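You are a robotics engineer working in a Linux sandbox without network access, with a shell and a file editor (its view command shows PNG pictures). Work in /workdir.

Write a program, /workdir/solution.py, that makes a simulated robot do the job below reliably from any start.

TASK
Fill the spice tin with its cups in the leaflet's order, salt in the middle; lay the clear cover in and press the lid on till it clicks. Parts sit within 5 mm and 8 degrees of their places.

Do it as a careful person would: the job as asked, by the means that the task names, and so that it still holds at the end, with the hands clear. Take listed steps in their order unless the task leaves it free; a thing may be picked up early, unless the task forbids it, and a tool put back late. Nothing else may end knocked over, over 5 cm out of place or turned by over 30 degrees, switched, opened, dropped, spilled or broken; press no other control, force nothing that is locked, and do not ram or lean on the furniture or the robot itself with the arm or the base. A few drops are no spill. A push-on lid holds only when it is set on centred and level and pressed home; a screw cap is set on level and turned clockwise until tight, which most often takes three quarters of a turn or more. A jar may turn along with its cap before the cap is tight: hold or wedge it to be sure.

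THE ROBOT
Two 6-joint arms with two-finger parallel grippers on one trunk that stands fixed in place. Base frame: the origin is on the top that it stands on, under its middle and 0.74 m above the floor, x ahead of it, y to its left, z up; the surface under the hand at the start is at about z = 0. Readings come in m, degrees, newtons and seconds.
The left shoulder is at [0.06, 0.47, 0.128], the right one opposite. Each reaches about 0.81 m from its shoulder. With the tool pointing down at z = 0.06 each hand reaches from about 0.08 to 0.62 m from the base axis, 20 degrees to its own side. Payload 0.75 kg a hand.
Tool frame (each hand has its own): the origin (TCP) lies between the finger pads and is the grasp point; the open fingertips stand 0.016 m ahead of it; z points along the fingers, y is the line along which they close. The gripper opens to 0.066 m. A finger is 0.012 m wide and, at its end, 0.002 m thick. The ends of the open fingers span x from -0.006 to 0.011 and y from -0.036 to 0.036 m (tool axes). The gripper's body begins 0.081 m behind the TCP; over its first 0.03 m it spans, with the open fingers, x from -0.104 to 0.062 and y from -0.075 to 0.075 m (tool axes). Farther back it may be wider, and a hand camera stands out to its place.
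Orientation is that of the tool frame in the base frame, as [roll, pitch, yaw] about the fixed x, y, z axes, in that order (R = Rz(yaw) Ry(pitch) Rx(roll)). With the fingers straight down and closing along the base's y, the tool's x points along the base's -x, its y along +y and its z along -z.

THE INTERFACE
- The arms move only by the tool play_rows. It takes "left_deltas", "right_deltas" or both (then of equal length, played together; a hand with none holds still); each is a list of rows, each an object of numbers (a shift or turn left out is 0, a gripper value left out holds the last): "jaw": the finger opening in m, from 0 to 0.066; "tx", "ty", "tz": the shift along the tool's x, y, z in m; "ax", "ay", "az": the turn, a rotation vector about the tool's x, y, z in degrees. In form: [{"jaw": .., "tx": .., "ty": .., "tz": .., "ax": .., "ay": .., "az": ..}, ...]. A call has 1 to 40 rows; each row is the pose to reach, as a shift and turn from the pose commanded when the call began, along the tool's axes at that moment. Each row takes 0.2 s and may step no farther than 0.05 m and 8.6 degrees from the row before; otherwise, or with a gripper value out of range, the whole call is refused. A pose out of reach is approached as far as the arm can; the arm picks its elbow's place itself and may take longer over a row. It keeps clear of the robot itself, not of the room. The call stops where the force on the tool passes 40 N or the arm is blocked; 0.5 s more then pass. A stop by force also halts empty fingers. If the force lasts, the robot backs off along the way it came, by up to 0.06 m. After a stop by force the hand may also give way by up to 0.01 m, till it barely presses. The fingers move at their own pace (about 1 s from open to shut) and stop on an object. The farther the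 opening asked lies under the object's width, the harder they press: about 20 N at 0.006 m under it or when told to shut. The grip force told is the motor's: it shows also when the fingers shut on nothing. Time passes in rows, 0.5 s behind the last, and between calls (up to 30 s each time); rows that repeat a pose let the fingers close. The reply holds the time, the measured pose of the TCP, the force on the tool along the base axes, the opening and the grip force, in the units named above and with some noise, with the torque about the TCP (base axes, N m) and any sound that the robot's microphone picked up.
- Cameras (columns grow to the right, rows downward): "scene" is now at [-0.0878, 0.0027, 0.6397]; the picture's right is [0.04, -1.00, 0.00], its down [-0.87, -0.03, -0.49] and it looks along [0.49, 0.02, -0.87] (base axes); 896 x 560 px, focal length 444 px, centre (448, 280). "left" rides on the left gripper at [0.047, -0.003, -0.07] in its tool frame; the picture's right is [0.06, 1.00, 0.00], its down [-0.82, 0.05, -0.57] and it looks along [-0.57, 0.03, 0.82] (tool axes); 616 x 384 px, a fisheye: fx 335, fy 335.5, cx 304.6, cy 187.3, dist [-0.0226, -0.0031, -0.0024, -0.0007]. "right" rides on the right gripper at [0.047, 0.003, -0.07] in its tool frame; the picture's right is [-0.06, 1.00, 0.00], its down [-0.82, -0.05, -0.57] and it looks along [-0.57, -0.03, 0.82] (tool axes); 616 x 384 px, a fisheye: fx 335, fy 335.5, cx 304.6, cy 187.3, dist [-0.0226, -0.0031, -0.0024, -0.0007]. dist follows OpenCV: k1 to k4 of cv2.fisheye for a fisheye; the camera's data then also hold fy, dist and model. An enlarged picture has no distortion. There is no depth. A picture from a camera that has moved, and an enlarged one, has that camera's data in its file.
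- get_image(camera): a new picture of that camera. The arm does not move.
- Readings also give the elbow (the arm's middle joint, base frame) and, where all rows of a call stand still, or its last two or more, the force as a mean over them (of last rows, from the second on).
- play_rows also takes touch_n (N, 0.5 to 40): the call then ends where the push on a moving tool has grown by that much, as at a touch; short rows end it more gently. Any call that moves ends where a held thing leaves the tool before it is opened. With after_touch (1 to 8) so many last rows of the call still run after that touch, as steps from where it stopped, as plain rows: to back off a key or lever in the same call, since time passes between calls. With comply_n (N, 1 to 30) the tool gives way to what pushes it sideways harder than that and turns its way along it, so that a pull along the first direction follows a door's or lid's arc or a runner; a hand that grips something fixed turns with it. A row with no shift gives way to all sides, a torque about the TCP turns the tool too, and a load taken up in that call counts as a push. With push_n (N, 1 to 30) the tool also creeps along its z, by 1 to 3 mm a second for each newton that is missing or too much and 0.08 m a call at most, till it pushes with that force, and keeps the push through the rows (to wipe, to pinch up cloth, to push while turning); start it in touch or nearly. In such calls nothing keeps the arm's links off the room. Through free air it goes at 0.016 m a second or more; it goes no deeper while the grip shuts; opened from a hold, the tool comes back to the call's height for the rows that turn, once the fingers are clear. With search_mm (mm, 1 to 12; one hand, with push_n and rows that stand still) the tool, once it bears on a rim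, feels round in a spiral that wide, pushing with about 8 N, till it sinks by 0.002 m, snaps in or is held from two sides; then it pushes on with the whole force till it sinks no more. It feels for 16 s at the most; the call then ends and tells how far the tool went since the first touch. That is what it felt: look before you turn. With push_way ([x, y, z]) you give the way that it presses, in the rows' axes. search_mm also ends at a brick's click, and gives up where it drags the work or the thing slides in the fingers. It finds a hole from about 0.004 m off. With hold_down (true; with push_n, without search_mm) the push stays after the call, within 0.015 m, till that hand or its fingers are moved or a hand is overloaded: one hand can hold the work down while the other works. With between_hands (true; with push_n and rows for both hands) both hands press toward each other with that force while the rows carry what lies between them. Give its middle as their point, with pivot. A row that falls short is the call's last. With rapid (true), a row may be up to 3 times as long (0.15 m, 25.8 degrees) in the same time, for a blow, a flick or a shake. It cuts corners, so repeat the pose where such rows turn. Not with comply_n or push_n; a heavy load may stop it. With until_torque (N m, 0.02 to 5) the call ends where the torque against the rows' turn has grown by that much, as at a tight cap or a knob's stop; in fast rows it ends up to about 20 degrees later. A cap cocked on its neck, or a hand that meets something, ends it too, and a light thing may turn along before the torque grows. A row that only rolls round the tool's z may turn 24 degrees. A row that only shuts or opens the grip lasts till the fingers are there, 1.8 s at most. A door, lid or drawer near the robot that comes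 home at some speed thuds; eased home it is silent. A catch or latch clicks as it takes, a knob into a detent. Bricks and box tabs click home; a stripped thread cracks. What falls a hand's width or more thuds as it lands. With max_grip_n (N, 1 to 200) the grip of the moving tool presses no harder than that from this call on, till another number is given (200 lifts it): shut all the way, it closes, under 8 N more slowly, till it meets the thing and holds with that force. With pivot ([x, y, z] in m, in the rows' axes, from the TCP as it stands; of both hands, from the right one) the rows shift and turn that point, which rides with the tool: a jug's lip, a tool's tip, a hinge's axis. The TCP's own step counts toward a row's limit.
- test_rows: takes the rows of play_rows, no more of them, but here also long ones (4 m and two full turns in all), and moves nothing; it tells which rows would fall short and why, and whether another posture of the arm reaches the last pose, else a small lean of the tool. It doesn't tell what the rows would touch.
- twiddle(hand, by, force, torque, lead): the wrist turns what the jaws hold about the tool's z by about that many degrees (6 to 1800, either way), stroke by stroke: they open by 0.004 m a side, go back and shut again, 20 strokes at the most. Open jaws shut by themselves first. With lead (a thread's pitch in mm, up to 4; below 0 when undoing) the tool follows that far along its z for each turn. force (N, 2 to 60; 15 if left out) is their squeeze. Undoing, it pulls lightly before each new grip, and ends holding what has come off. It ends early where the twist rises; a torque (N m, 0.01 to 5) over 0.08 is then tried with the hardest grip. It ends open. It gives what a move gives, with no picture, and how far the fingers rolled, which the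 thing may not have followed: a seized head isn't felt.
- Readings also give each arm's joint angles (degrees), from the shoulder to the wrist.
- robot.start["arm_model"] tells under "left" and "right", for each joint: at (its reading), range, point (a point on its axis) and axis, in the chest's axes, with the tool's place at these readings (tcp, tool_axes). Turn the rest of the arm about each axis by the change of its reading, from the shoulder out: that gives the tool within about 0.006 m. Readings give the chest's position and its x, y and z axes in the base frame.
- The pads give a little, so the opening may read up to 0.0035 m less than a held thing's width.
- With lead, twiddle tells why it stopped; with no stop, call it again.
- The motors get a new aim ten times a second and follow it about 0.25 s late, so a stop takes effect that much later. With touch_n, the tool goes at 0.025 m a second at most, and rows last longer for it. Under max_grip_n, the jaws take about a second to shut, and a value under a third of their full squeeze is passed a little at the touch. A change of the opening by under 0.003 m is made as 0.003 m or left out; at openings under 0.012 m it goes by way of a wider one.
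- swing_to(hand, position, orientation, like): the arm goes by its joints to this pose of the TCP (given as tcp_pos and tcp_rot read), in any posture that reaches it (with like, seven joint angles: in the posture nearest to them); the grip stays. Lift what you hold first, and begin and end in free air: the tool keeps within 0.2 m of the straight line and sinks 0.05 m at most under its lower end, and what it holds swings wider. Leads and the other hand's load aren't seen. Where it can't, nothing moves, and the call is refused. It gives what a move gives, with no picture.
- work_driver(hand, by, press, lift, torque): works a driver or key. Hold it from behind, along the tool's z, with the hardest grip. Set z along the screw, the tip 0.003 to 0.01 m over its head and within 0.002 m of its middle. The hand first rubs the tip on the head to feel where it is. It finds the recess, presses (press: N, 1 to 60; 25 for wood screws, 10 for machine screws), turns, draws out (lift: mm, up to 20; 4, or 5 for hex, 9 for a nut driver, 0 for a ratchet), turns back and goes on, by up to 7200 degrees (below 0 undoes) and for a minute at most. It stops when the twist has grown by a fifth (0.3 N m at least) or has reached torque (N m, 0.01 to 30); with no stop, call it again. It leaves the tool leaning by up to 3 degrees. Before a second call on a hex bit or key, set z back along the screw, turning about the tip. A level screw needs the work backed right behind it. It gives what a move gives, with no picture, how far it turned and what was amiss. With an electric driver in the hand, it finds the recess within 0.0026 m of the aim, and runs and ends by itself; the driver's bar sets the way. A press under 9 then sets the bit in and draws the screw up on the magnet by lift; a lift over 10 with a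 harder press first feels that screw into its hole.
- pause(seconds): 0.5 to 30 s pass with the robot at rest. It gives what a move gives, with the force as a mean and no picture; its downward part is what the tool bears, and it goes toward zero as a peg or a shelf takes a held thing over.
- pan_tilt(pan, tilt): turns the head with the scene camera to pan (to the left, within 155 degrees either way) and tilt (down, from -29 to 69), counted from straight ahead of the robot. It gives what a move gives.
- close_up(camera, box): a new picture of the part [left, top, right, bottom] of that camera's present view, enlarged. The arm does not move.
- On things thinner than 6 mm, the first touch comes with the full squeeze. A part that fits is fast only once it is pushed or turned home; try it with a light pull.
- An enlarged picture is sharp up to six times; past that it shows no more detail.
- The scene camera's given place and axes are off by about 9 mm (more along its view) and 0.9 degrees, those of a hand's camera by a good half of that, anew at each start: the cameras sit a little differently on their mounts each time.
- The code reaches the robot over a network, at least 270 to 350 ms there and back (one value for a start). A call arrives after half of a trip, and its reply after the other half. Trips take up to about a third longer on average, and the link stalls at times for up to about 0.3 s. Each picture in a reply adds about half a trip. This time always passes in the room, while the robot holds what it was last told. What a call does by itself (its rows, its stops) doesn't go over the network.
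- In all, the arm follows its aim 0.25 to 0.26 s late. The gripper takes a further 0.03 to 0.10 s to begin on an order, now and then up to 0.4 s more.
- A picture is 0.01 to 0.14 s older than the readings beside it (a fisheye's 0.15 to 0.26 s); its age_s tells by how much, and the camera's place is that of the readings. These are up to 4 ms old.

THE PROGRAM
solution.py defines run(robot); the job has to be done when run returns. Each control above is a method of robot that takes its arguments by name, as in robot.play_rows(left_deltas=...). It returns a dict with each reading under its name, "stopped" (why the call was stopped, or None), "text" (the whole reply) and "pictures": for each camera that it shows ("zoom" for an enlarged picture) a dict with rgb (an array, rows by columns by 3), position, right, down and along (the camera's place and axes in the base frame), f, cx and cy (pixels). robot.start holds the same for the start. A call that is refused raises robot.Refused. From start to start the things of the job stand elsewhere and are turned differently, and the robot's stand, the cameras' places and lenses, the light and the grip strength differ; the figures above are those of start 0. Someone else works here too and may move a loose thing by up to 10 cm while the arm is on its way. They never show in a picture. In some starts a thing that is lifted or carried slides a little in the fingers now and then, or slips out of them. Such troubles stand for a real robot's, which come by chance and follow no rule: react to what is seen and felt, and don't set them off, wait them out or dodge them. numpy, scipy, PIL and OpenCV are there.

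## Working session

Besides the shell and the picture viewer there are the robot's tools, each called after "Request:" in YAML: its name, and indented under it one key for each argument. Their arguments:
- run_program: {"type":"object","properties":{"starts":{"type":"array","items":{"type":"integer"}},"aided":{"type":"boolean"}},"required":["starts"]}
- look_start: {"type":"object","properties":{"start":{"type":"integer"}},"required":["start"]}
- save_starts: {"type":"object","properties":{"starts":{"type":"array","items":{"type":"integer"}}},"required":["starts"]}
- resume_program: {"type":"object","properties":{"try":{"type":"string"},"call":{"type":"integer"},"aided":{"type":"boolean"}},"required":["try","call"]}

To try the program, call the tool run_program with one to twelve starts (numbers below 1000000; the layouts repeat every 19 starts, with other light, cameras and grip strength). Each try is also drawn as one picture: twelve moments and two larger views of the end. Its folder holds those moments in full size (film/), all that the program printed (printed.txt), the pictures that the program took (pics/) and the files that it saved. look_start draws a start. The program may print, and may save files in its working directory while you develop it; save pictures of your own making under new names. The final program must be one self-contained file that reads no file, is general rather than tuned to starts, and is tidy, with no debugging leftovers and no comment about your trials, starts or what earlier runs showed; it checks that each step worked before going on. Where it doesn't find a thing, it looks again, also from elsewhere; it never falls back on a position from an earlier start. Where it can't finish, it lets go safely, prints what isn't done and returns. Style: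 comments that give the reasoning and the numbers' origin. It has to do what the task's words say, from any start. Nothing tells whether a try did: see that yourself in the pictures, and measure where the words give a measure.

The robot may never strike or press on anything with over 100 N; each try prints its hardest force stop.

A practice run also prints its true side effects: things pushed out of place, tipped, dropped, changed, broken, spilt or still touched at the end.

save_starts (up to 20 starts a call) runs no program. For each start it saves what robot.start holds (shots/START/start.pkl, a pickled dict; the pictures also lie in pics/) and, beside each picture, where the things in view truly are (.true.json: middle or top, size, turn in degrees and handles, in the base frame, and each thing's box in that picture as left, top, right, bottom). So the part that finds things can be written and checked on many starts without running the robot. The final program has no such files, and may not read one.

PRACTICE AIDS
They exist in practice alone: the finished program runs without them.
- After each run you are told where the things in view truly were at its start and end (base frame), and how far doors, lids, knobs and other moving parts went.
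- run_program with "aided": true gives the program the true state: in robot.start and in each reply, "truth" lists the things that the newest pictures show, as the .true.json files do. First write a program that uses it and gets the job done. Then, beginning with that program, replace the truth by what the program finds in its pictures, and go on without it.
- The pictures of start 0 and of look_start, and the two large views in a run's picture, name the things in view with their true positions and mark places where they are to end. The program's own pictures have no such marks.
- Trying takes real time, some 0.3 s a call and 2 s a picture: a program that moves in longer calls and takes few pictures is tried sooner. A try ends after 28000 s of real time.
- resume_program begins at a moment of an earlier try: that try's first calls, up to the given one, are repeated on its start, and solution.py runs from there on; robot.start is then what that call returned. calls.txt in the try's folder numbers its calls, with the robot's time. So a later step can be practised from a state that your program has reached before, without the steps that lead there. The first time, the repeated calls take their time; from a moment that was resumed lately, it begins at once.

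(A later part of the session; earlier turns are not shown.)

```bash
cd /workdir && cat src/p4*.py src/p5*.py
```

```text
# ---------------------------------------------------------------- planning

HOVER = 0.06            # the hand looks at a part from this far back
CARRY_FOOT = 0.102      # carried parts clear the tin's rim by 28 mm
HEADINGS = np.arange(-180, 180, 5.0)


def hold(shape, lean, ahead, depth):
    """A part in tool axes, gripped across its axis.  The fingers lean against the axis,
    and the middle of their pads lies ahead of it and under the part's top by so much."""
    to_tool = down(0, lean).T
    return Part(shape, PAD + to_tool @ [-ahead, 0, depth], to_tool @ Z)


def holds_for(part):
    """The holds to choose from, each with what it costs.  A lean adds reach, keeps the fingers
    off the tin's wall, and lets a fallen cup be stood up.  An offset or shallow grip keeps them
    off the next cups.  Where a lying cup leaves no room at its sides, it is taken by its ends."""
    if part.tilt > 180 - FALLEN:
        return [(held.flipped(), cost) for held, cost in holds_for(part.flipped())]
    holds = []
    for lean in [*range(-20, 36, 5), *range(-35, -136, -10), *range(45, 136, 10)]:
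        if part.shape is not CUP:
            variants = {(0, 0.0055): 0}
        elif -20 <= lean <= 35:
            variants = {(0, 0.015): 0, (0, 0.01): 0.4, (0, 0.0065): 1, (0.003, 0.0055): 1.5, (-0.003, 0.0055): 1.5}
        else:
            variants = {(0.003 * np.sign(lean), depth): 1 for depth in (0.01, 0.019)}
        holds += [(hold(part.shape, lean, ahead, depth), cost + 0.5 * (lean < 0))    # the camera sees less then
                  for (ahead, depth), cost in variants.items()
                  if ahead * lean >= 0 and abs(abs(lean) - part.tilt) < 70]
    if part.shape is CUP and part.tilt > FALLEN:
        holds += [(Part(CUP, PAD + 0.018 * Z + CUP.height / 2 * axis, axis), 2) for axis in (Y, -Y)]
    return holds


def hand_for(part, held, heading):
    """The pose (or poses) of a hand that holds `held` just where `part` is."""
    upright = spin(180 * (held.axis[2] > 0.7), Y) @ down(0)     # align is ill-defined for opposite vectors
    upright = align(upright @ held.axis, Z) @ upright
    axes = align(Z, part.axis) @ spin(heading, Z) @ upright
    return pose(part.top - axes @ held.top, axes)


class Stop:
    """One end of a move: the named part as it stands there, and what stands round it."""

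    def __init__(self, scene, name, part, drops=(0,)):
        self.scene, self.name, self.part = scene, name, part
        self.drops = drops      # how far over its place it may be let go
        self.in_tin = part.shape is CUP and inside(scene.tin, part)
        # Where it is, at carrying height, on its way in or out.  It passes the tin's rim well inside it.
        level = part if part.tilt > FALLEN else replace(part, axis=Z)
        inward = 0.25 * self.in_tin * (scene.tin.middle - part.middle)
        self.above = level.moved(pose([*inward[:2], max(CARRY_FOOT - level.lowest, 0.02)]))

    def opening(self, held):
        """Between the cups in the tin there is room for 2 mm a side only; a fallen one is measured less well."""
        spare = 0.02 if not self.in_tin else 0.01 if self.part.lying else 0.004
        return min(width_of(held) + spare, WIDE_OPEN)

    def gaps(self, points):
        """For each set of points, how near it comes to anything else."""
        return self.scene.gaps(self.name, self.part, points).min(1)

    def costs(self, arm, held, drop):
        """For each heading, how awkward it is to stand here with this hold."""
        poses = pose(drop * Z) @ hand_for(self.part, held, HEADINGS)
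        hovers = poses @ pose(-HOVER * Z)
        slant = np.degrees(np.arccos(np.clip(-poses[:, 2, 2], -1, 1)))
        costs = np.maximum(arm.strain(poses), arm.strain(hand_for(self.above, held, HEADINGS)))
        costs += drop / 0.006 + (slant / 42) ** 2
        costs[np.isinf(arm.strain(hovers)) | (slant > 60)] = np.inf
        possible = np.isfinite(costs)
        if possible.any():
            gaps = np.minimum(self.gaps(apply(poses[possible], finger_points(self.opening(held)))),
                              self.gaps(np.hstack([apply(T[possible], BODY) for T in (poses, hovers)])) - 0.008)
            ample, least = (0.004, -0.001) if self.in_tin else (0.012, 0.001)
            tight = np.maximum(ample - gaps, 0) / (ample - least)
            costs[possible] += np.where(tight > 1, np.inf, 6 * tight ** 2)
        return costs

    def best(self, arm, held):
        """The least cost of standing here with this hold, and its heading and drop."""
        costs = np.array([self.costs(arm, held, drop) for drop in self.drops])
        drop, heading = np.unravel_index(costs.argmin(), costs.shape)
        return costs.min(), HEADINGS[heading], self.drops[drop]

    def takes(self, arms, holds=None):
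        """The ways to take the part from here, the easiest first."""
        takes = []
        for arm, (held, extra) in product(arms, holds or holds_for(self.part)):
            cost, heading, _ = self.best(arm, held)
            if np.isfinite(cost):
                takes.append(Take(cost + extra, self, arm, held, heading))
        return sorted(takes, key=lambda take: take.cost)

    def easiest(self, takes):
        """The take after which the part is put down here most easily, with the cost of both; or None."""
        chosen, least = None, np.inf
        for take in takes:
            if take.cost < least and (cost := take.cost + self.best(take.arm, take.held)[0]) < least:
                chosen, least = replace(take, cost=cost), cost
        return chosen


@dataclass
class Take:
    cost: float
    source: Stop
    arm: Arm
    held: Part
    heading: float


# ---------------------------------------------------------------- the scene camera

# The spices' colours under white light, as red, green and blue.
SPICES = {"salt": (237, 237, 230), "oregano": (128, 146, 81), "chilli": (172, 60, 46), "turmeric": (241, 190, 66),
          "cumin": (100, 70, 47), "peppercorn": (77, 72, 66), "coriander": (189, 162, 112)}
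SPICE_DEPTH = 0.009     # under the cup's rim
# A cup with one side over the board's edge leans by up to some 25 degrees.
CUP_AXES = [Z] + leaning([12, 24], 8)


def hue(colour):
    """Red and blue against green, and brightness, as logarithms: so a change of
    light shifts all alike.  Brightness varies with shadow and counts for less."""
    red, green, blue = np.log(np.asarray(colour) + 10.0).T
    return np.stack([red - green, 0.7 * (blue - green), 0.35 * green], -1)


def at_height(point, eye, z):
    """Where the line of sight to a point passes this height."""
    return eye + (point - eye) * (z - eye[2]) / (point[2] - eye[2])


def inside(tin, part):
    return norm((part.middle - tin.top)[:2]) < TIN_BORE - 0.01


def cup_outline(cup, tin, eye):
    outline = cup.outline()
    return outline.only(past(tin, eye, outline.points))


def spice_colour(view, cup, tin):
    points = np.vstack([cup.circle(radius, SPICE_DEPTH, 24) for radius in (0.004, 0.008, 0.012, 0.016)])
    points = points[past(tin, view.eye, points)]
    colours = view.colours(points) if len(points) else np.empty((0, 3))
    colours = colours[~np.isnan(colours[:, 0])]
    return hue(np.median(colours, 0)) if len(colours) else np.full(3, 9.0)


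def hollowness(view, cup, tin):
    """Evidence that a cup's top end is its mouth (over 0) or its foot (under 0).  In the mouth, the
    spice meets the far wall in an edge with a contrast of 6 or more; the flat foot has 3 or less there."""
    edge = cup.circle(0.027, SPICE_DEPTH, 96)
    sights = view.eye - edge
    through = edge + SPICE_DEPTH * sights / (sights @ cup.axis)[:, None]
    edge = edge[(norm(through - cup.top) < 0.0245) & past(tin, view.eye, edge - 0.006 * Z)      # well clear of rims
                & ~np.isnan(view.colours(edge)[:, 0])]
    if unit(view.eye - cup.top) @ cup.axis < 0.35 or len(edge) < 15:
        return 0
    inward = unit(cup.top - SPICE_DEPTH * cup.axis - edge) - cup.axis
    bands = np.array([view.colours(edge + offset * inward) for offset in np.arange(-0.0015, 0.0016, 0.0003)])
    steps = contrast((bands[4:] - bands[:-4]) / grain(bands[2:-2]))
    return np.log(np.median(steps, 1).max() / 4.5 + 0.1)


def upturned(view, part, tin):
    """A cup on its head fits the outline of a standing one, and its bright foot passes for salt."""
    return part.shape is CUP and hollowness(view, part, tin) < -0.5


def match_spices(names, colours, weights=1):
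    """For each of these spices, the index of the colour that matches it best, allowing for the light's
    colour.  Weights tell how much each pairing is trusted.  A spice without a near match is left out."""
    known = hue([SPICES[name] for name in names])
    light = np.zeros(3)
    for _ in range(3):
        misfit = norm(colours[None] - light - known[:, None])
        spices, picks = linear_sum_assignment(weights * np.exp(-(misfit / 0.25) ** 2), maximize=True)
        light = np.median(colours[picks] - known[spices], 0)
    return {names[spice]: pick for spice, pick in zip(spices, picks) if misfit[spice, pick] < 0.33}


def in_line(part, other, eye):
    """Whether a fit lies on the line of sight to another, as a whole or with
    one end on the other's rim; then both were made from the same edges."""
    pairs = ((part.middle, other.middle, 0.02), (part.top, other.top, 0.008), (part.foot, other.top, 0.008))
    return part.shape is other.shape and any(norm(np.cross(a - b, unit(b - eye))) < near for a, b, near in pairs)


def board_outline():
    corners = np.c_[BOARD_HALF * [[1, 1], [-1, 1], [-1, -1], [1, -1]], np.zeros(4)]
    return Outline.join([Outline.edge(corners[k - 1], corners[k], 20) for k in range(4)])


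class Scene:
    """What stands where, as the scene camera sees it."""
    # The corners of four overlapping close-ups of the table within the arms' reach.
    QUARTERS = [((x0, y0), (x1, y1)) for x0, x1 in ((-0.06, 0.26), (0.24, 0.58))
                for y0, y1 in ((-0.52, 0.01), (-0.01, 0.52))]

    def __init__(self, robot):
        self.robot = robot
        self.parts = {}
        self.mount = np.eye(4)      # the camera's true place, in the axes of its given one
        self.whole = self.board = None
        self.earlier = None         # the whole view when nothing was missing

    @property
    def tin(self):
        return self.parts["tin"]

    def aim(self, pan, tilt):
        self.robot.pan_tilt(pan=pan, tilt=tilt)
        self.look()

    def look(self):
        picture = self.robot.get_image(camera="scene")["pictures"]["scene"]
        self.whole = View(picture, View.given_place(picture) @ self.mount)
        return self.whole

    def close_up(self, points):
        pixels = self.whole.project(points)
        box = np.clip([pixels.min(0), pixels.max(0)], 0, self.whole.image.shape[1::-1])
        picture = self.robot.close_up(camera="scene", box=box.ravel().tolist())["pictures"]["zoom"]
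        return View(picture, View.given_place(picture) @ self.mount)

    def close_up_over(self, low, high):
        corners = product((low[0] - 0.03, high[0] + 0.03), (low[1] - 0.03, high[1] + 0.03), [0.04])
        return self.close_up(np.array(list(corners)))

    def close_up_of(self, part, margin=0.015):
        return self.close_up(np.vstack([part.circle(part.shape.radius + margin, depth) for depth in (-0.02, 0.03)]))

    def find_tin(self):
        """Find the tin, and level the camera on it: its rim is a level circle at a known height."""
        rim = BOARD_TOP + TIN.height
        heights = rim + np.array([0, -0.02, 0.02, -0.04, 0.04])     # the camera may be far off along its view
        for _, rough in search(self.whole, TIN, (0.05, -0.4), (0.55, 0.4), 4, heights, doubt=(0.015, 2)):
            view = self.close_up_of(rough, 0.03)
            tin, quality = fit_part(view, replace(rough, axis=Z), 0.015, 2, 0.01)
            lid = Part(LID, tin.top + LID.rings[-1][0] * Z, Z)      # its ring is as large as the tin's rim
            if quality > max(TIN.least, fit_part(view, lid, 0.01, 2, 0.005)[1]) and between(tin.axis, Z) < 5:
                if "tin" not in self.parts:
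                    along = view.place[:3, 2]
                    change = pose(along * (rim - tin.top[2]) / along[2]) @ about(tin.top, align(tin.axis, Z))
                    self.mount = inverse(view.place) @ change @ view.place
                    self.whole.place, tin = change @ self.whole.place, tin.moved(change)
                self.parts["tin"] = Part(TIN, at_height(tin.top, self.whole.eye, rim), Z)
                return
        if "tin" not in self.parts:     # else the lid may hide it; the hands check it in any case
            raise Trouble("the tin was not found")

    def find_board(self):
        top_view = TopView(self.whole, (0, -0.6), (0.7, 0.6), BOARD_TOP)
        turns = [pose(axes=spin(angle, Z)) for angle in range(-15, 16)]
        for _, place, which in top_view.peaks([board_outline().moved(T) for T in turns], 1):
            rough = pose(place) @ turns[which]
            motion, quality = fit(self.whole, board_outline().moved(rough), place, [0.004, 0.004, 0.002, 0, 0, 1], 6)
            if quality > 0.3:
                self.board = pose(-BOARD_TOP * Z) @ motion @ rough
                return
        raise Trouble("the board was not found")

    def read_leaflet(self):
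        """Each spice's angle in the ring (None for the middle), in the order of filling.  The leaflet's
        steps fill the ring clockwise from the left; its last drawing shows it from above at half size."""
        angles = 90 - 60 * np.arange(6)
        middles = RING / 2 * toward(angles)
        circles = [(0 * Z, TIN.radius / 2)] + [(middle, CUP.radius / 2) for middle in middles]
        drawing = Outline.join([Part(CUP, middle, Z).ring(0, radius, radius, 32) for middle, radius in circles])
        sheet = self.board @ pose([BOARD_HALF[0] + 0.02, 0, 0], spin(-60, Y))
        low, high = np.array([[-0.02, -0.27], [0.17, -0.04]])
        view = self.close_up(apply(sheet, np.array(list(product(*zip(low, high), [0])))))
        view.place = inverse(sheet) @ view.place
        for _, place, _ in TopView(view, low, high, 0).peaks([drawing], 3):
            motion, quality = fit(view, drawing.moved(pose(place)), place, [0.004, 0.004, 0.02, 3, 3, 3], 12)
            discs = [Part(CUP, place + middle, Z).moved(motion).circle(0.007) for middle in middles]
            printed = np.nan_to_num([np.median(view.colours(disc), 0) for disc in discs])
            picks = match_spices(list(SPICES)[1:], hue(printed / 0.6))      # the print is that much darker
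            if quality > 0.45 and len(picks) == len(angles):
                return {"salt": None, **{name: angles[picks[name]] for name in sorted(picks, key=picks.get)}}
        raise Trouble("the leaflet was not read")

    def printed(self, part):
        """Whether this is one of the leaflet's drawings."""
        x, y, _ = apply(inverse(self.board), part.top)
        return x > BOARD_HALF[0] and abs(y) < LEAFLET_HALF + 0.05

    def survey(self):
        """Find the cups, the lid and the cover, wherever they are."""
        found = {CUP: [], LID: [], COVER: []}
        for low, high in self.QUARTERS:
            view = self.close_up_over(low, high)
            for shape, count, axes in ((CUP, 10, CUP_AXES), (LID, 2, [Z]), (COVER, 4, [Z])):
                for quality, part in search(view, shape, low, high, count, [BOARD_TOP + shape.height], axes):
                    if abs(part.foot[2]) < 0.035 and not (self.printed(part) or inside(self.tin, part)
                                                          or upturned(view, part, self.tin)):
                        colour = spice_colour(view, part, self.tin) if shape is CUP else None
                        found[shape].append((quality, part, colour))
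        before, self.parts = self.parts, {"tin": self.tin}
        for name, shape, least in (("lid", LID, 0.4), ("cover", COVER, 0.3)):
            free = [(quality, part) for quality, part, _ in found[shape] if quality > least
                    and all(norm((part.top - other.top)[:2]) > 0.1 for other in self.parts.values())]
            if free:
                self.parts[name] = max(free, key=lambda entry: entry[0])[1]
        self.name_cups(found[CUP] + self.cups_in_tin(), before)

    def gaps(self, name, part, points):
        """How far points on or near the named part are from the table and all other things."""
        x, y, z = np.moveaxis(apply(inverse(self.board), points), -1, 0)
        # The table's height is known better than the places of things: it needs 5 mm less of a margin.
        floor = z + 0.005 - BOARD_TOP * (abs(x) < BOARD_HALF[0] + 0.005) * (abs(y) < BOARD_HALF[1] + 0.005)
        # The leaflet leans back from the board's far edge by 30 degrees; some of that is kept as a margin.
        leaflet = np.maximum(BOARD_HALF[0] + 0.003 + 0.4 * z - x, abs(y) - LEAFLET_HALF)
        return np.min([floor, leaflet] + [other.gap(points, other is self.tin and inside(other, part))
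                                          for key, other in self.parts.items()
                                          if key != name and norm(other.top - part.top) < other.shape.radius + 0.25], 0)

    def fallen(self, view, name, point, reach=0.06):
        """The named part, lying any way up near a point: fits as (quality, part), the best first.
        Those that would float, or sink into something, are left out."""
        shape = {"cover": COVER, "lid": LID}.get(name, CUP)

        def possible(part):
            points = np.vstack([part.outline().points, part.circle(shape.grip_width / 2, shape.height)])
            return (abs(self.gaps(name, part, points).min()) < 0.02 and not self.printed(part)
                    and not any(in_line(part, other, view.eye) for key, other in self.parts.items() if key != name))

        found = []
        for part in islice(filter(possible, search_fallen(view, shape, point, reach)), 20):
            for doubt in ((0.01, 8, 0.008), (0.005, 4, 0.003)):     # the silhouette changes with the pose
                part, quality = fit_part(view, part, *doubt, self.tin)
            if quality > 0.3 and possible(part):
                found.append((quality, part))
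        return sorted(found, key=lambda entry: -entry[0])

    def changes(self):
        """The spots whose look has changed most since nothing was missing."""
        grid = np.moveaxis(np.mgrid[-0.05:0.56:0.004, -0.55:0.55:0.004, 0.04:1], 0, -1)[:, :, 0]
        now, then = (view.sample(view.project(grid)) for view in (self.look(), self.earlier or self.whole))
        change = cv2.blur(np.minimum(contrast((now - then) / grain(then)), 20), (14, 14))   # over a cup's width
        cells = np.argwhere((change == maximum_filter(change, 21)) & (change > 4))
        return [grid[cell] for cell in sorted(map(tuple, cells), key=lambda cell: -change[cell])[:5]]

    def measure(self, name):
        """Measure a loose part in a close-up of its own, trying each way that it may lean.
        Returns whether it stands there, the right way up."""
        part = self.parts.get(name)
        if part is None or part.shape is CUP and inside(self.tin, part):
            return part is not None
        view = self.close_up_of(part)
        axes = [part.axis] + (CUP_AXES[:1] + CUP_AXES[9:] if part.shape is CUP else [])
        part, quality = max((fit_part(view, replace(part, axis=axis), 0.005, 5, 0.008) for axis in axes),
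                            key=lambda result: result[1])
        self.parts[name] = replace(part, axis=Z) if part.tilt < 4 else part
        # The mouth of a lying cup passes fairly well for that of a leaning one.
        rivals = self.fallen(view, name, part.middle) if part.tilt > 4 else []
        least = max([part.shape.least] + [score for score, rival in rivals if rival.lying])
        return quality > least and not upturned(view, part, self.tin)

    def shows(self, part):
        """Whether the cover or the lid sits in its place.  Of the cover, only the knob shows in the tin."""
        view = self.close_up_of(self.tin)
        outline = part.outline_from(view.eye)
        if part.shape is COVER:
            outline = outline.only(norm((outline.points - part.top)[:, :2]) < 0.02)
        motion, quality = fit(view, outline, part.top, [0.003, 0.003, 0.002, 1, 1, 0], 25)
        seen = part.moved(motion)
        return quality > 0.3 and norm(seen.top - part.top) < 0.005 and seen.tilt < 3

    def cups_in_tin(self):
        view = self.close_up_of(self.tin)
        cups = []
        middle = self.seat(None).top
        heights = middle[2] + np.array([0, CUP.height])     # one that has dropped may stand on the others
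        for quality, rough in search(view, CUP, middle - 0.065, middle + 0.065, 12, heights):
            if quality > 0.2 and inside(self.tin, rough):
                cup, quality = self.fit_in_tin(view, rough)
                cups.append((quality, cup, spice_colour(view, cup, self.tin)))
        return cups

    def names_in_tin(self):
        return [name for name, part in self.parts.items() if part.shape is CUP and inside(self.tin, part)]

    def check_tin(self):
        """Measure the tin and the cups in it again, in one close-up."""
        view = self.close_up_of(self.tin)
        tin, quality = fit_part(view, self.tin, (0.003, 0.003, 0.0003), 0.2, 0.012)
        if quality < 0.45:
            raise Trouble("the tin is not where it was")
        self.parts["tin"] = Part(TIN, np.r_[tin.top[:2], self.tin.top[2]], Z)
        for name in self.names_in_tin():
            self.parts[name], quality = self.fit_in_tin(view, self.parts[name])
            if quality < 0.33:
                raise Trouble(f"the {name} cup is not where it was put")

    def fit_in_tin(self, view, rough):
        """A cup in the tin.  One that stands on the floor is measured best at the floor's known height."""
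        outline = cup_outline(rough, self.tin, view.eye)
        motion, quality = fit(view, outline, rough.top, [0.004] * 3 + [5, 5, 0], 30)
        cup, floor = rough.moved(motion), self.seat(None).top[2]
        if abs(cup.top[2] - floor) < 0.006 and between(cup.axis, Z) < 4:
            cup = Part(CUP, at_height(cup.top, view.eye, floor), Z)
            motion, quality = fit(view, cup_outline(cup, self.tin, view.eye), cup.top, [0.001, 0.001, 0, 0, 0, 0], 3)
            cup = cup.moved(motion)
        return cup, 0 if upturned(view, cup, self.tin) else quality

    def name_cups(self, candidates, before):
        """Name the cups by their spices' colours.  One that stands where a cup stood is likely that one."""
        cups = []
        for entry in sorted(candidates, key=lambda entry: -entry[0]):
            if entry[0] > 0.33 and all(cup.gap(entry[1].middle) > 0.01 and not in_line(entry[1], cup, self.whole.eye)
                                       for _, cup, _ in cups):
                cups.append(entry)
        if cups:
            weights = [[min(quality, 0.7) + 0.3 * (name in before and norm(before[name].top - cup.top) < 0.01)
                        for quality, cup, _ in cups] for name in SPICES]
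            colours = np.array([colour for _, _, colour in cups])
            for name, pick in match_spices(list(SPICES), colours, np.array(weights)).items():
                self.parts[name] = cups[pick][1]

    def seat(self, angle):
        """A cup in its place: in the middle (None), or in the ring at this angle."""
        offset = 0 if angle is None else RING * self.board[:3, :3] @ toward(angle)
        return Part(CUP, self.tin.foot + offset + (TIN_FLOOR + CUP.height) * Z, Z)

    def room_at(self, angle, name):
        """The spot within 2 mm of a seat that best clears the other cups' rims, on which a cup
        would catch.  The wall is higher and only guides it, so it needs no margin."""
        seat = self.seat(angle)
        shifts = np.array(list(product(*[np.arange(-0.002, 0.0021, 0.00025)] * 2, [0])))
        tops = seat.top + shifts[norm(shifts) < 0.0021]
        costs = norm(tops - seat.top) ** 2
        costs[norm((tops - self.tin.top)[:, :2]) > TIN_BORE - CUP.radius] = np.inf
        for other in set(self.names_in_tin()) - {name}:
            gaps = norm((tops - self.parts[other].top)[:, :2]) - 2 * CUP.radius
            costs += 3 * np.maximum(0.0035 - gaps, 0) ** 2
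        return Part(CUP, tops[costs.argmin()], Z)
```

```bash
cd /workdir && cat src/p6*.py
```

```text
# ---------------------------------------------------------------- the job

STEPS = ("filling the tin", "laying the cover in", "pressing the lid on")
HEAD_AIMS = ((0, 60), (0, 54), (8, 57), (-8, 57))       # pan and tilt; each shows all that the arms can reach


class Job:
    def __init__(self, robot):
        self.arms = [Arm(robot, side) for side in ("left", "right")]
        self.scene = Scene(robot)
        self.order = None           # see Scene.read_leaflet
        self.steps_done = 0
        self.clicked = False        # whether the lid has
        self.nudges = Counter()
        self.take = None            # how the part in the hand was taken

    # ---- what a hand's camera measures

    def sight(self, arm, name, part):
        """A part that is about to be gripped."""
        seen, quality = fit_part(arm.look(), part, 0.005, 3, 0.012, self.scene.tin)
        if quality < part.shape.least - 0.07 * (part.tilt > FALLEN):    # its sides mirror what lies behind
            raise Trouble(f"the {name} is not where it was")
        return replace(seen, axis=Z) if seen.tilt < 3 else seen

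    def check_hold(self, arm, name):
        """Measure how the part sits in the fingers now.  Returns the picture, with the part masked out."""
        for _ in range(2):
            if not arm.holds():
                raise Trouble(f"the {name} has slipped out of the fingers")
            view = arm.look(masked=arm.held.shape is not CUP)      # a cup is all between the fingers
            T = arm.pose
            part = arm.held.moved(T)
            clear = copy.deepcopy(view)
            if part.shape is COVER:     # the tin's rim would be taken for the cover's faint edge
                clear.mask(*self.scene.tin.opaque())
            # Between flat pads it can only slide in their plane, and swing about the line between them.
            motion, quality = fit(clear, part.outline_from(view.eye), apply(T, PAD),
                                  [0.003, 0.001, 0.004, 1.5, 4, 1.5], 45, T[:3, :3])
            if quality > part.shape.least:
                break
            arm.set_jaw(0)
        else:
            raise Trouble(f"the {name} does not sit in the fingers as it should")
        part = part.moved(motion)
        arm.held = part.moved(inverse(T))
        view.mask(*part.opaque(), *arm.finger_pieces(T))
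        return view

    def sight_place(self, arm, name, place):
        """Where this arm sees a place in the tin, past the part that it holds.
        The cups that are in the tin already give further rims to go by."""
        view, tin = self.check_hold(arm, name), self.scene.tin
        outline = Outline.join([tin.outline(192)] + [cup_outline(self.scene.parts[other], tin, view.eye)
                                                     for other in self.scene.names_in_tin()])
        outline = outline.only(~np.isnan(view.colours(outline.points)[:, 0]))
        if len(outline.points) < 25:    # all but hidden: go by the scene camera
            return place
        motion, quality = fit(view, outline, place.top, [0.002] * 3 + [0.5] * 3, 25)
        if quality < 0.3:
            raise Trouble("the tin is not where it was")
        return place.moved(motion)

    def views_of(self, point, distance, wishes):
        """Pictures of a point by the nearer hand that can take them."""
        for arm in sorted(self.arms, key=lambda arm: norm(point - arm.link.shoulder)):
            views = []
            if arm.opening < 0.06:      # the fingers would hide it
                arm.set_jaw(WIDE_OPEN)
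            for T in arm.viewpoints(point, distance, wishes):
                arm.travel(T)
                views.append(arm.look())
            if views:
                arm.travel(arm.rest_pose())
                return views
        return []

    def suspects(self, name):
        """Where a missing part may lie.  The scene camera looks where it was last seen, where something has
        changed, and into the tin; then the hands look there from above, and at last all over the table."""
        scene = self.scene
        spots = [scene.parts[key].middle for key in (name, "tin") if key in scene.parts] + scene.changes()
        found = [entry for spot in spots
                 for entry in scene.fallen(scene.close_up_over(spot - 0.07, spot + 0.07), name, spot)[:1]]
        yield from (part for _, part in sorted(found, key=lambda entry: -entry[0]))
        table = [np.array(spot) for spot in product((0.42, 0.15), (-0.3, 0, 0.3), [0.03])]
        for spot, reach in [*product(spots, [0.06]), *product(table, [0.16])]:
            for view in self.views_of(spot, 0.3, [(-90 * np.sign(spot[1] + 0.01), -20)]):
                yield from (part for quality, part in scene.fallen(view, name, spot, reach)[:1] if quality > 0.4)

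    def find(self, name):
        """Look for a part that has fallen over or is hidden.  It counts as found once two of a hand's
        views agree on it.  These look from both ends of its axis too, to tell a cup's mouth from its foot.
        The corners of an arm's base can pass for a lying cup, so what no hand could take is passed over."""
        scene = self.scene
        for rough in self.suspects(name):
            wishes = np.array([(0, 15), (90, -15), (180, 15), (-90, -15)]) + [heading_of(rough.axis), 0]
            views = self.views_of(rough.middle, 0.19 + rough.shape.radius, wishes)
            fits = [entry for view in views for entry in scene.fallen(view, name, rough.middle, 0.03)[:1]]
            for quality, part in sorted(fits, key=lambda entry: -entry[0]):
                agreeing = sum(norm(other.middle - part.middle) < 0.01 and abs(other.axis @ part.axis) > 0.98
                               for _, other in fits)
                if quality > part.shape.least + 0.1 and agreeing > 1 and (
                        inside(scene.tin, part) or Stop(scene, name, part).takes(self.arms)):
                    scene.parts[name] = self.mouth_first(part, views) if part.shape is CUP else part
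                    return
        raise Trouble(f"the {name} was not found")

    def mouth_first(self, cup, views):
        """The cup, turned end for end if its mouth proves to be at the other end, and fitted again that way."""
        tin = self.scene.tin
        ends = [[fit_part(view, guess, 0.005, 5, 0.01, tin) for view in views] for guess in (cup, cup.flipped())]
        evidence = [sign * hollowness(view, seen, tin) for sign, fits in zip((1, -1), ends)
                    for view, (seen, quality) in zip(views, fits) if quality > 0.3]
        flip = np.median([value for value in evidence if value] or [0]) < 0
        return max(ends[int(flip)], key=lambda fit: fit[1])[0]

    # ---- picking up and putting down

    def approach(self, take, name):
        """Bring the fingers to a part, measuring it twice on the way.  Returns it as measured."""
        arm, part, opening = take.arm, take.source.part, take.source.opening(take.held)
        arm.set_jaw(max(opening, part.shape.grip_width))    # the fingers must not hide it
        T = hand_for(part, take.held, take.heading)
        for move, back in ((arm.travel, HOVER), (arm.step, 0.035)):
            move(T @ pose(-back * Z))
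            seen = self.sight(arm, name, part)
            part, T = seen, pose(seen.top - part.top) @ about(part.top, align(part.axis, seen.axis)) @ T
        if opening < arm.opening - 0.003:
            arm.set_jaw(opening)
        if abs(arm.ease(T, -T[:3, 2])) > 0.005:
            raise Trouble(f"the fingers did not get down to the {name}")
        return part

    def pick(self, take, name):
        arm, source = take.arm, take.source
        part = self.approach(take, name)
        arm.set_jaw(0)
        if abs(arm.opening - width_of(take.held)) > 0.006:
            arm.set_jaw(source.opening(take.held))
            raise Trouble(f"the fingers did not close on the {name}")
        arm.held, arm.clicked = part.moved(inverse(arm.pose)), False
        self.take = take
        del self.scene.parts[name]
        arm.step(pose((0.045 if source.in_tin else 0.025) * Z) @ arm.pose)
        if part.tilt < FALLEN:
            self.check_hold(arm, name)
        arm.travel(hand_for(source.above, arm.held, take.heading))

    def put_down(self, arm, stop, planned_heading):
        """Set the held part down for the time being; some millimetres do not matter."""
        cost, heading, _ = stop.best(arm, arm.held)
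        heading = heading if np.isfinite(cost) else planned_heading
        arm.travel(hand_for(stop.above, arm.held, heading))
        arm.ease(hand_for(stop.part, arm.held, heading), aside=0.005)
        self.release(arm, stop.opening(arm.held))

    def lower(self, arm, name, goal, gate, slack):
        """Carry the held part over its goal in the tin, and lower it till at most `slack` is
        left.  Its foot first stops at the height `gate`, just over what it could catch on."""
        cost, heading, drop = goal.best(arm, arm.held)
        if np.isinf(cost):
            raise Trouble(f"the {name} cannot be put in as it is held")
        arm.travel(hand_for(goal.above, arm.held, heading))
        rise, aside = gate - goal.part.foot[2], np.zeros(3)
        T = pose(rise * Z) @ hand_for(self.sight_place(arm, name, goal.part), arm.held, heading)
        arm.ease(T, unit(apply(arm.pose - T, arm.held.foot)), 0.002)
        for _ in range(3):
            place = self.sight_place(arm, name, goal.part).moved(pose(aside))
            T = hand_for(place, arm.held, heading)
            arm.ease(pose(rise * Z) @ T, aside=0.0008)
            if drop + arm.ease(pose(drop * Z) @ T, stride=0.012) < slack:
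                return
            self.check_hold(arm, name)      # it may have slid down in the fingers, and so be in already
            part = arm.held.moved(arm.pose)
            left = (part.top - place.top)[2]
            if left < slack:
                return
            if between(part.axis, place.axis) > 0.7:    # it tips away from what it has caught on
                aside += 0.0012 * unit(part.axis - place.axis)
            arm.step(pose((rise - left + 0.003) * Z) @ arm.pose)
        raise Trouble(f"the {name} catches on something on its way in")

    def release(self, arm, opening):
        arm.set_jaw(opening)
        arm.held = None
        self.withdraw(arm)

    def withdraw(self, arm):
        """Back out along the fingers, and go to rest."""
        if arm.pose[2, 3] < 0.16:
            arm.step(arm.pose @ pose(-0.025 * Z))
            arm.step(arm.pose @ pose(-(HOVER - 0.025) * Z), 0.02)
        arm.travel(arm.rest_pose())

    def clear_hands(self):
        """Put back what a hand still holds, and bring both to rest."""
        for arm in self.arms:
            if arm.holds():
                arm.step(pose(max(CARRY_FOOT - arm.held.moved(arm.pose).lowest, 0.005) * Z) @ arm.pose)
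                self.put_down(arm, self.take.source, self.take.heading)
            elif arm.pose[2, 3] < 0.16:
                self.withdraw(arm)
            arm.swing_to_rest()

    def free_spots(self, name):
        """Points on the board with room for this part round them."""
        radius = self.scene.parts[name].shape.radius
        x, y = BOARD_HALF - radius - 0.015
        spots = apply(self.scene.board, np.array(list(product(np.linspace(-x, x, 4), np.linspace(-y, y, 11),
                                                              [BOARD_TOP]))))
        gaps = np.min([norm((spots - other.middle)[:, :2]) - other.shape.radius - radius
                       for key, other in self.scene.parts.items() if key != name], 0)
        return spots[gaps > 0.015]

    def relays(self, name):
        """Places to put a part down at on its way, each with the stop that must follow and an extra cost.  A cup
        that is hard to stand up at once is first laid down with its mouth toward a shoulder, the easiest way.
        One on its head in the tin may have to be lifted out as it is even before that."""
        part = self.scene.parts[name]
        for spot in self.free_spots(name):
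            standing = Stop(self.scene, name, Part(part.shape, spot + part.shape.height * Z, Z))
            way = 5 * norm(spot - part.middle)      # the longer it is carried, the likelier it slips
            yield standing, self.goal(name), way
            for arm in self.arms:
                axis = toward(heading_of(arm.link.shoulder - spot))
                lying = Stop(self.scene, name, Part(CUP, spot + CUP.radius * Z + CUP.height / 2 * axis, axis))
                yield lying, standing, way + 8
                yield Stop(self.scene, name, standing.part.flipped()), lying, way + 16

    def relay(self, name, tilt_limit):
        """Stand a part on a free spot of the board, by way of stops at which
        it leans by less than the limit.  Returns whether it could be moved."""
        takes = Stop(self.scene, name, self.scene.parts[name]).takes(self.arms)
        moves = [(take.cost + extra, take, stop, following) for stop, following, extra in self.relays(name)
                 if stop.part.tilt < tilt_limit and (take := stop.easiest(takes))]
        for _, take, stop, following in sorted(moves, key=lambda move: move[0]):
            onward = following.easiest(stop.takes(self.arms))
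            if onward and onward.cost < 10:
                self.pick(take, name)
                self.put_down(take.arm, stop, stop.best(take.arm, take.held)[1])
                self.scene.parts[name] = stop.part
                if stop.part.tilt > FALLEN:
                    self.relay(name, stop.part.tilt - FALLEN)
                return True
        return False

    def set_aside(self, name):
        """Move a part that cannot go straight to its place.  If it is
        hemmed in by the cups in the tin, these come out first, one by one."""
        parts, in_tin = dict(self.scene.parts), self.scene.names_in_tin()
        queue = sorted(in_tin if name in in_tin else [name], key=lambda key: parts[key].gap(parts[name].middle))
        if not any(self.relay(key, parts[key].tilt + 90 - FALLEN) for key in queue):
            raise Trouble(f"no hand can move the {name}")
        self.scene.survey()

    # ---- the steps

    def goal(self, name):
        tin = self.scene.tin
        if name == "lid":
            return Stop(self.scene, name, Part(LID, tin.top + (LID.height - LID_SKIRT) * Z, Z))
        if name == "cover":
            return Stop(self.scene, name, Part(COVER, self.scene.seat(None).top + COVER.height * Z, Z))
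        # Between close neighbours there is no room for the fingertips, and a cup that
        # is two thirds in can only slide down into its place: it may be let go early.
        return Stop(self.scene, name, self.scene.room_at(self.order[name], name), (0, 0.004, 0.008))

    def fetch(self, name):
        """Pick a part up so that it can go to its place.  Returns the arm, or
        None if the part could only be moved to where that will be possible."""
        if not self.scene.measure(name):
            self.find(name)
        elif None not in map(self.scene.parts.get, self.order):
            self.scene.earlier = self.scene.look()
        part = self.scene.parts[name]
        goal = self.goal(name)
        take = goal.easiest(Stop(self.scene, name, part).takes(self.arms))
        taken = part.shape is CUP and any(self.scene.parts[other].gap(goal.part.middle) < CUP.radius - 0.004
                                          for other in set(self.scene.names_in_tin()) - {name})
        if take is None or taken or part.tilt > FALLEN:
            self.set_aside(name)
            return None
        self.pick(take, name)
        return take.arm

    def put_cup(self, name):
        if arm := self.fetch(name):
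            goal = self.goal(name)
            self.lower(arm, name, goal, goal.part.top[2] + 0.007, 0.014)
            self.release(arm, goal.opening(arm.held))
            self.scene.parts[name] = goal.part
            self.scene.check_tin()

    def nudge(self, name):
        """Shift a cup to its seat.  There is no room to grip it, so the fingertips
        go 6 mm into its mouth, which is clear of the spice, and spread till they fill it."""
        self.nudges[name] += 1
        cup, seat = self.scene.parts[name], self.scene.seat(self.order[name])
        holds = [(hold(replace(CUP, grip_width=0.026), lean, 0, 0.001), 0) for lean in range(-10, 31, 5)]
        takes = Stop(self.scene, name, cup).takes(self.arms, holds)
        if not takes:
            raise Trouble(f"no hand can reach into the {name} cup")
        arm = takes[0].arm
        seen = self.approach(takes[0], name)
        arm.set_jaw(0.042)
        for _ in range(2):
            arm.step(pose(seat.top - cup.top) @ hand_for(seen, takes[0].held, takes[0].heading), 0.003)
        self.release(arm, 0.03)
        self.scene.parts[name] = seat
        self.scene.check_tin()

    def fill(self):
        """One move toward a full tin.  What is out of order is set right before the next cup goes in."""
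        cups = {name: self.scene.parts.get(name) for name in self.order}
        misses = {name: norm(cups[name].top - self.scene.seat(self.order[name]).top)
                  for name in self.scene.names_in_tin()}
        lost = [name for name, cup in cups.items() if cup is None]
        # The camera measures a cup to about 1 mm, so 3.5 mm keeps it within the 5 mm allowed.
        off = [name for name, miss in misses.items() if miss > 0.0035 or cups[name].tilt > 0]
        strays = [name for name in off if misses[name] > 0.02 or cups[name].tilt > 0 or self.nudges[name] > 3]
        waiting = [name for name in cups if name not in misses]
        if strays:      # these may hide others
            self.put_cup(max(strays, key=lambda name: cups[name].top[2]))
            self.nudges.clear()
            self.scene.survey()
        elif lost:
            self.find(lost[0])
            self.set_aside(lost[0])
        elif off:
            self.nudge(max(off, key=misses.get))
        elif waiting:
            self.put_cup(waiting[0])
        else:
            self.steps_done += 1

    def put_cover(self):
        if arm := self.fetch("cover"):
            goal = self.goal("cover")
            self.lower(arm, "cover", goal, self.scene.tin.top[2] + 0.02, 0.005)
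            self.release(arm, goal.opening(arm.held))
            if not self.scene.shows(goal.part):
                raise Trouble("the cover does not lie in its place")
            self.steps_done += 1

    def put_lid(self):
        if self.clicked:    # it is fast now; to take it again would lift the tin
            if not self.scene.shows(self.goal("lid").part):
                raise Trouble("the lid has clicked, but is not seen in its place")
            self.steps_done += 1
        elif arm := self.fetch("lid"):
            goal = self.goal("lid")
            try:
                self.lower(arm, "lid", goal, self.scene.tin.top[2] + 0.007, 0.004)
                arm.press(32)       # push fits go home under 30 N at the most
            finally:
                self.clicked = arm.clicked
                if self.clicked:
                    self.release(arm, LID.grip_width + 0.02)
            if not self.clicked:
                raise Trouble("the lid did not click")

    def take_stock(self):
        """Find the tin, the board and the leaflet; where that fails, with the head turned a little otherwise."""
        for pan, tilt in HEAD_AIMS:
            self.scene.aim(pan, tilt)
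            try:
                self.scene.find_tin()
                self.scene.find_board()
                self.order = self.order or self.scene.read_leaflet()
                return
            except Trouble:
                if (pan, tilt) == HEAD_AIMS[-1]:
                    raise

    def work(self):
        """Take stock, and go on from wherever the job stands."""
        self.clear_hands()
        self.take_stock()
        for arm in self.arms:
            if not arm.calibrated:
                calibrate(arm, self.scene.tin)
                arm.travel(arm.rest_pose())
        self.scene.survey()
        for _ in range(20):     # a job without mishaps takes ten moves
            (self.fill, self.put_cover, self.put_lid)[self.steps_done]()
            if self.steps_done == len(STEPS):
                return
        raise Trouble("the moves make no headway")


def run(robot):
    job = Job(robot)
    troubles = Counter()
    # Mishaps come by chance, so many are borne; the same one five times over will not go away.
    while troubles.total() < 20 and max(troubles.values(), default=0) < 5:
        try:
            job.work()
            print("Done: the cups, the cover and the lid are in their places.")
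            return
        except (Trouble, robot.Refused) as trouble:
            print("Trouble:", trouble)
            troubles[str(trouble)] += 1
            for arm in job.arms:
                arm.shunned.append(arm.pose)
    try:
        job.clear_hands()
    except (Trouble, robot.Refused) as trouble:
        print("Trouble:", trouble)
    print("Not done:", ", ".join(STEPS[job.steps_done:]))
```

```bash
cd /workdir && cat t46.py && cat t45.py && cat t23.py && cat devtail.py && cat tail_job.py && ls runs | tail -30
```

```text
import glob,re,sys,pickle,numpy as np
ORDER = {"oreg": 90, "chil": 30, "turm": -30, "cumi": -90, "pepp": -150, "cori": 150}
first=[]
for r in sorted(sum((glob.glob(p) for p in sys.argv[1:]),[])):
    D=pickle.load(open(r+'/dev.pkl','rb')); Y=[t['yaw'] for c in D['calls'] for t in c[3].get('truth') or [] if t['name']=='round spice tin']
    prev={}; tot=[]; errs=[]
    B=[F for F in D['fits'] if F['who'].startswith('find_board')]; hs=[]
    for b in B:
        P=b['outline'][0]@b['motion'][:3,:3].T; e=P[19]-P[0]; hs.append((np.degrees(np.arctan2(e[1],e[0]))+45)%90-45)
    for l in open(r+'/log.txt'):
        if 'SEEN' not in l: continue
        cur={m[0]:(float(m[1]),float(m[2])) for m in re.findall(r'(\w+) r([\d.]+) a(-?[\d.]+)',l) if m[0]!='salt'}
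        d=[cur[k][1]-prev[k][1] for k in cur if k in prev]
        if d: tot.append(np.median(d))
        for k in cur:
            if k not in prev: first.append((list(ORDER).index(k),cur[k][1]-ORDER[k]-hs[-1],cur[k][0]-58.7))
        prev=cur
    print(r[5:],'true %+d'%(Y[-1]-Y[0]),'tracked %.1f'%sum(tot),np.round(tot,1),'board',np.round(hs,2))
F=np.array(first)
for k in range(6): f=F[F[:,0]==k]; print(k,'tan',f[:,1].mean().round(1),f[:,1].std().round(1),'rad',f[:,2].mean().round(1),f[:,2].std().round(1))
m=np.hypot(F[:,1]*1.02,F[:,2]); print([(t,(m>t).mean().round(2)) for t in (2,2.5,3,3.5)])
from dev import *
ORDER = {"oregano": 90, "chilli": 30, "turmeric": -30, "cumin": -90, "peppercorn": -150, "coriander": 150}
A=[];R=[];YAW=[];NU=[]
for r in sorted(sum((glob.glob(p) for p in sys.argv[1:]),[])):
    D=pickle.load(open(r+'/dev.pkl','rb')); T=D['truth']
    tin=T['round spice tin']; c=np.array(tin['centre'])
    if T['spice tin lid']['centre'][2]<0.08: continue
    d=np.array([T[n+' cup']['centre'] for n in ORDER])-c
    a=(heading_of(d)-list(ORDER.values())+180)%360-180; A.append(np.radians(a)*RING*1e3); R.append(norm(d[:,:2])*1e3); YAW.append((tin['yaw']+90+9*(tin['yaw']>0))%180)
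    NU.append(sum(1 for c in D['calls'] if c[1]=='play_rows' and abs(list(c[2].values())[0][-1].get('jaw',0)-0.042)<1e-9))
A=np.array(A);R=np.array(R)
np.set_printoptions(precision=1)
print(len(A),'tangential mean',A.mean(0),'sd',A.std(0),'min',A.min(0),'max',A.max(0)); print('radius',R.mean(0),R.std(0))
print('spread (max-min)',np.sort(A.max(1)-A.min(1))); print('vs oregano',np.sort(abs(A-A[:,:1]).max(1))); print('yaw',YAW); print('nudges',NU)
from dev import *
ORDER = {"salt": None, "oregano": 90, "chilli": 30, "turmeric": -30, "cumin": -90, "peppercorn": -150, "coriander": 150}
for r in sorted(sum((glob.glob(p) for p in sys.argv[1:]),[])):
    D=pickle.load(open(r+'/dev.pkl','rb')); T=D['truth']
    if D['t']<300: continue
    tin=T['round spice tin']; c=np.array(tin['centre']); out=[]
    for n,a in ORDER.items():
        p=np.array(T[n+' cup']['centre']); g=c+(0 if a is None else RING*toward(a+tin['yaw']+90)); out.append('%4.1f'%(norm((p-g)[:2])*1e3))
    print(r,tin['yaw'],*out,'| cover %.1f'%(norm((np.array(T['clear cover']['centre'])-c)[:2])*1e3))
# ======== development only
import pickle, time, traceback
np.set_printoptions(precision=4,suppress=True,linewidth=220)
import builtins
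_LOG=open('log.txt','w')
def print(*a,**k):
    builtins.print(*a,file=_LOG,flush=True)
    if a and str(a[0]).startswith(('Trouble','Not done','Done')): builtins.print('t=%.0f'%DEV['t'],*a)
DEV=dict(n=0,fits=[],truth={},calls=[],t=0)
class Proxy:
    def __init__(s,robot): s.r=robot; s.start=robot.start; s.Refused=robot.Refused; s.note(robot.start)
    def note(s,rep):
        for t in rep.get('truth') or []: DEV['truth'][t['name']]=t
        for k,p in (rep.get('pictures') or {}).items(): p['tag']='%03d_%s'%(DEV['n']+sum(c[1]=='pan_tilt' for c in DEV['calls']),k)
        DEV['t']=rep.get('t',DEV['t'])
    def __getattr__(s,name):
        f=getattr(s.r,name)
        def g(**kw):
            DEV['n']+=1; rep=f(**kw); s.note(rep)
            DEV['calls'].append((DEV['n'],name,kw,{k:v for k,v in rep.items() if k!='pictures'}))
            if name=='play_rows':
                extra=[l for l in rep['text'].split('\n') if not l.startswith(('t:','left_','right_','chest','head','left joints','right joints'))]
                if extra: print('   [%d]'%DEV['n'],' / '.join(extra)[:300])
            return rep
        return g
_vi=View.__init__
def _init(s,picture,place): _vi(s,picture,place); s.tag=picture.get('tag')
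View.__init__=_init
_fit=fit
def fit(view,outline,pivot,doubt,reach,axes=np.eye(3),**k):
    m,q=_fit(view,outline,pivot,doubt,reach,axes,**k)
    import sys
    fr=sys._getframe(1); who=fr.f_code.co_name+'<'+fr.f_back.f_code.co_name
    if 'search' not in who:
        DEV['fits'].append(dict(tag=view.tag,who=who,place=view.place.copy(),mask=np.packbits(np.isnan(view.image[...,0])),outline=(outline.points,outline.along,outline.half),pivot=pivot,doubt=doubt,reach=reach,axes=axes,motion=m,q=q))
        print('   fit',view.tag,who,'q %.2f'%q,'shift',np.round((apply(m,pivot)-pivot)*1e3,1),'turn',np.round(turn_of(m),1))
    return m,q
_step=Arm.step
def _st(s,T,*a,**k):
    p0=s.pose; _step(s,T,*a,**k); e=(s.pose-T)[:3,3]*1e3; A=spin(s.angles[0],Z)
    print('   step[%d] z %.1f err r,t,z'%(DEV['n'],s.pose[2,3]*1e3),np.round(e@A,1),'rot',np.round(turn_of(s.pose[:3,:3]@T[:3,:3].T)@A,1),'way',s.way[:3],'trim',np.round(s.trim[:3],2),'bend %.0f'%s.angles[2])
Arm.step=_st
def true_rel():
    T=DEV['truth']
    if 'round spice tin' not in T: return
    c=np.array(T['round spice tin']['centre']); out=['tin %s'%c]
    for n,t in T.items():
        d=np.array(t.get('centre',[9,9,9]))-c
        if norm(d[:2])<0.09 and 'round' not in n and 'board' not in n: out.append('%s r%.0f a%.1f z%.0f t%s'%(n[:4],norm(d[:2])*1e3,heading_of(d),t['centre'][2]*1e3,t.get('tilt')))
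    print('   TRUE',' | '.join(out))
def dev_run(f,robot):
    try: f(Proxy(robot))
    except Exception: print(traceback.format_exc()); builtins.print(traceback.format_exc()[-400:])
    finally: pickle.dump(DEV,open("dev.pkl","wb"))

_so=solve_offsets
def solve_offsets(a,tin,s):
    m=_so(a,tin,s); print('CAL',a.side,len(s),'miss %.1f'%(m*1e3),a.offsets.round(1),(a.shift*1e3).round(1),((a.mount-a.given_mount)[:3,3]*1e3).round(1),turn_of(inverse(a.given_mount)@a.mount).round(1)); return m
_ch=Job.check_hold
def _c(s,arm,name):
    v=_ch(s,arm,name); print('   held',name,(arm.held.top*1e3).round(1),'axis',np.degrees(arm.held.axis[:2]).round(1),'op',arm.opening); return v
Job.check_hold=_c
_ct=Scene.check_tin
def _t(s,*a):
    names=s.names_in_tin(); r=_ct(s,*a); true_rel(); print('   SEEN',' | '.join('%s r%.1f a%.1f z%.1f t%.0f'%(n[:4],norm((s.parts[n].top-s.tin.top)[:2])*1e3,heading_of(s.parts[n].top-s.tin.top),s.parts[n].top[2]*1e3,between(s.parts[n].axis,Z)) for n in names)); return r
Scene.check_tin=_t
_run=run
def run(robot): dev_run(_run,robot)
033_start79
033_start80
033_start81
033_start82
033_start83
034_start84
034_start85
034_start86
034_start87
034_start88
034_start89
034_start90
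034_start91
035_start86
036_start90
036_start92
036_start93
036_start94
036_start95
036_start96
037_start100
037_start101
037_start102
037_start103
037_start104
037_start92
037_start95
037_start97
037_start98
037_start99
```

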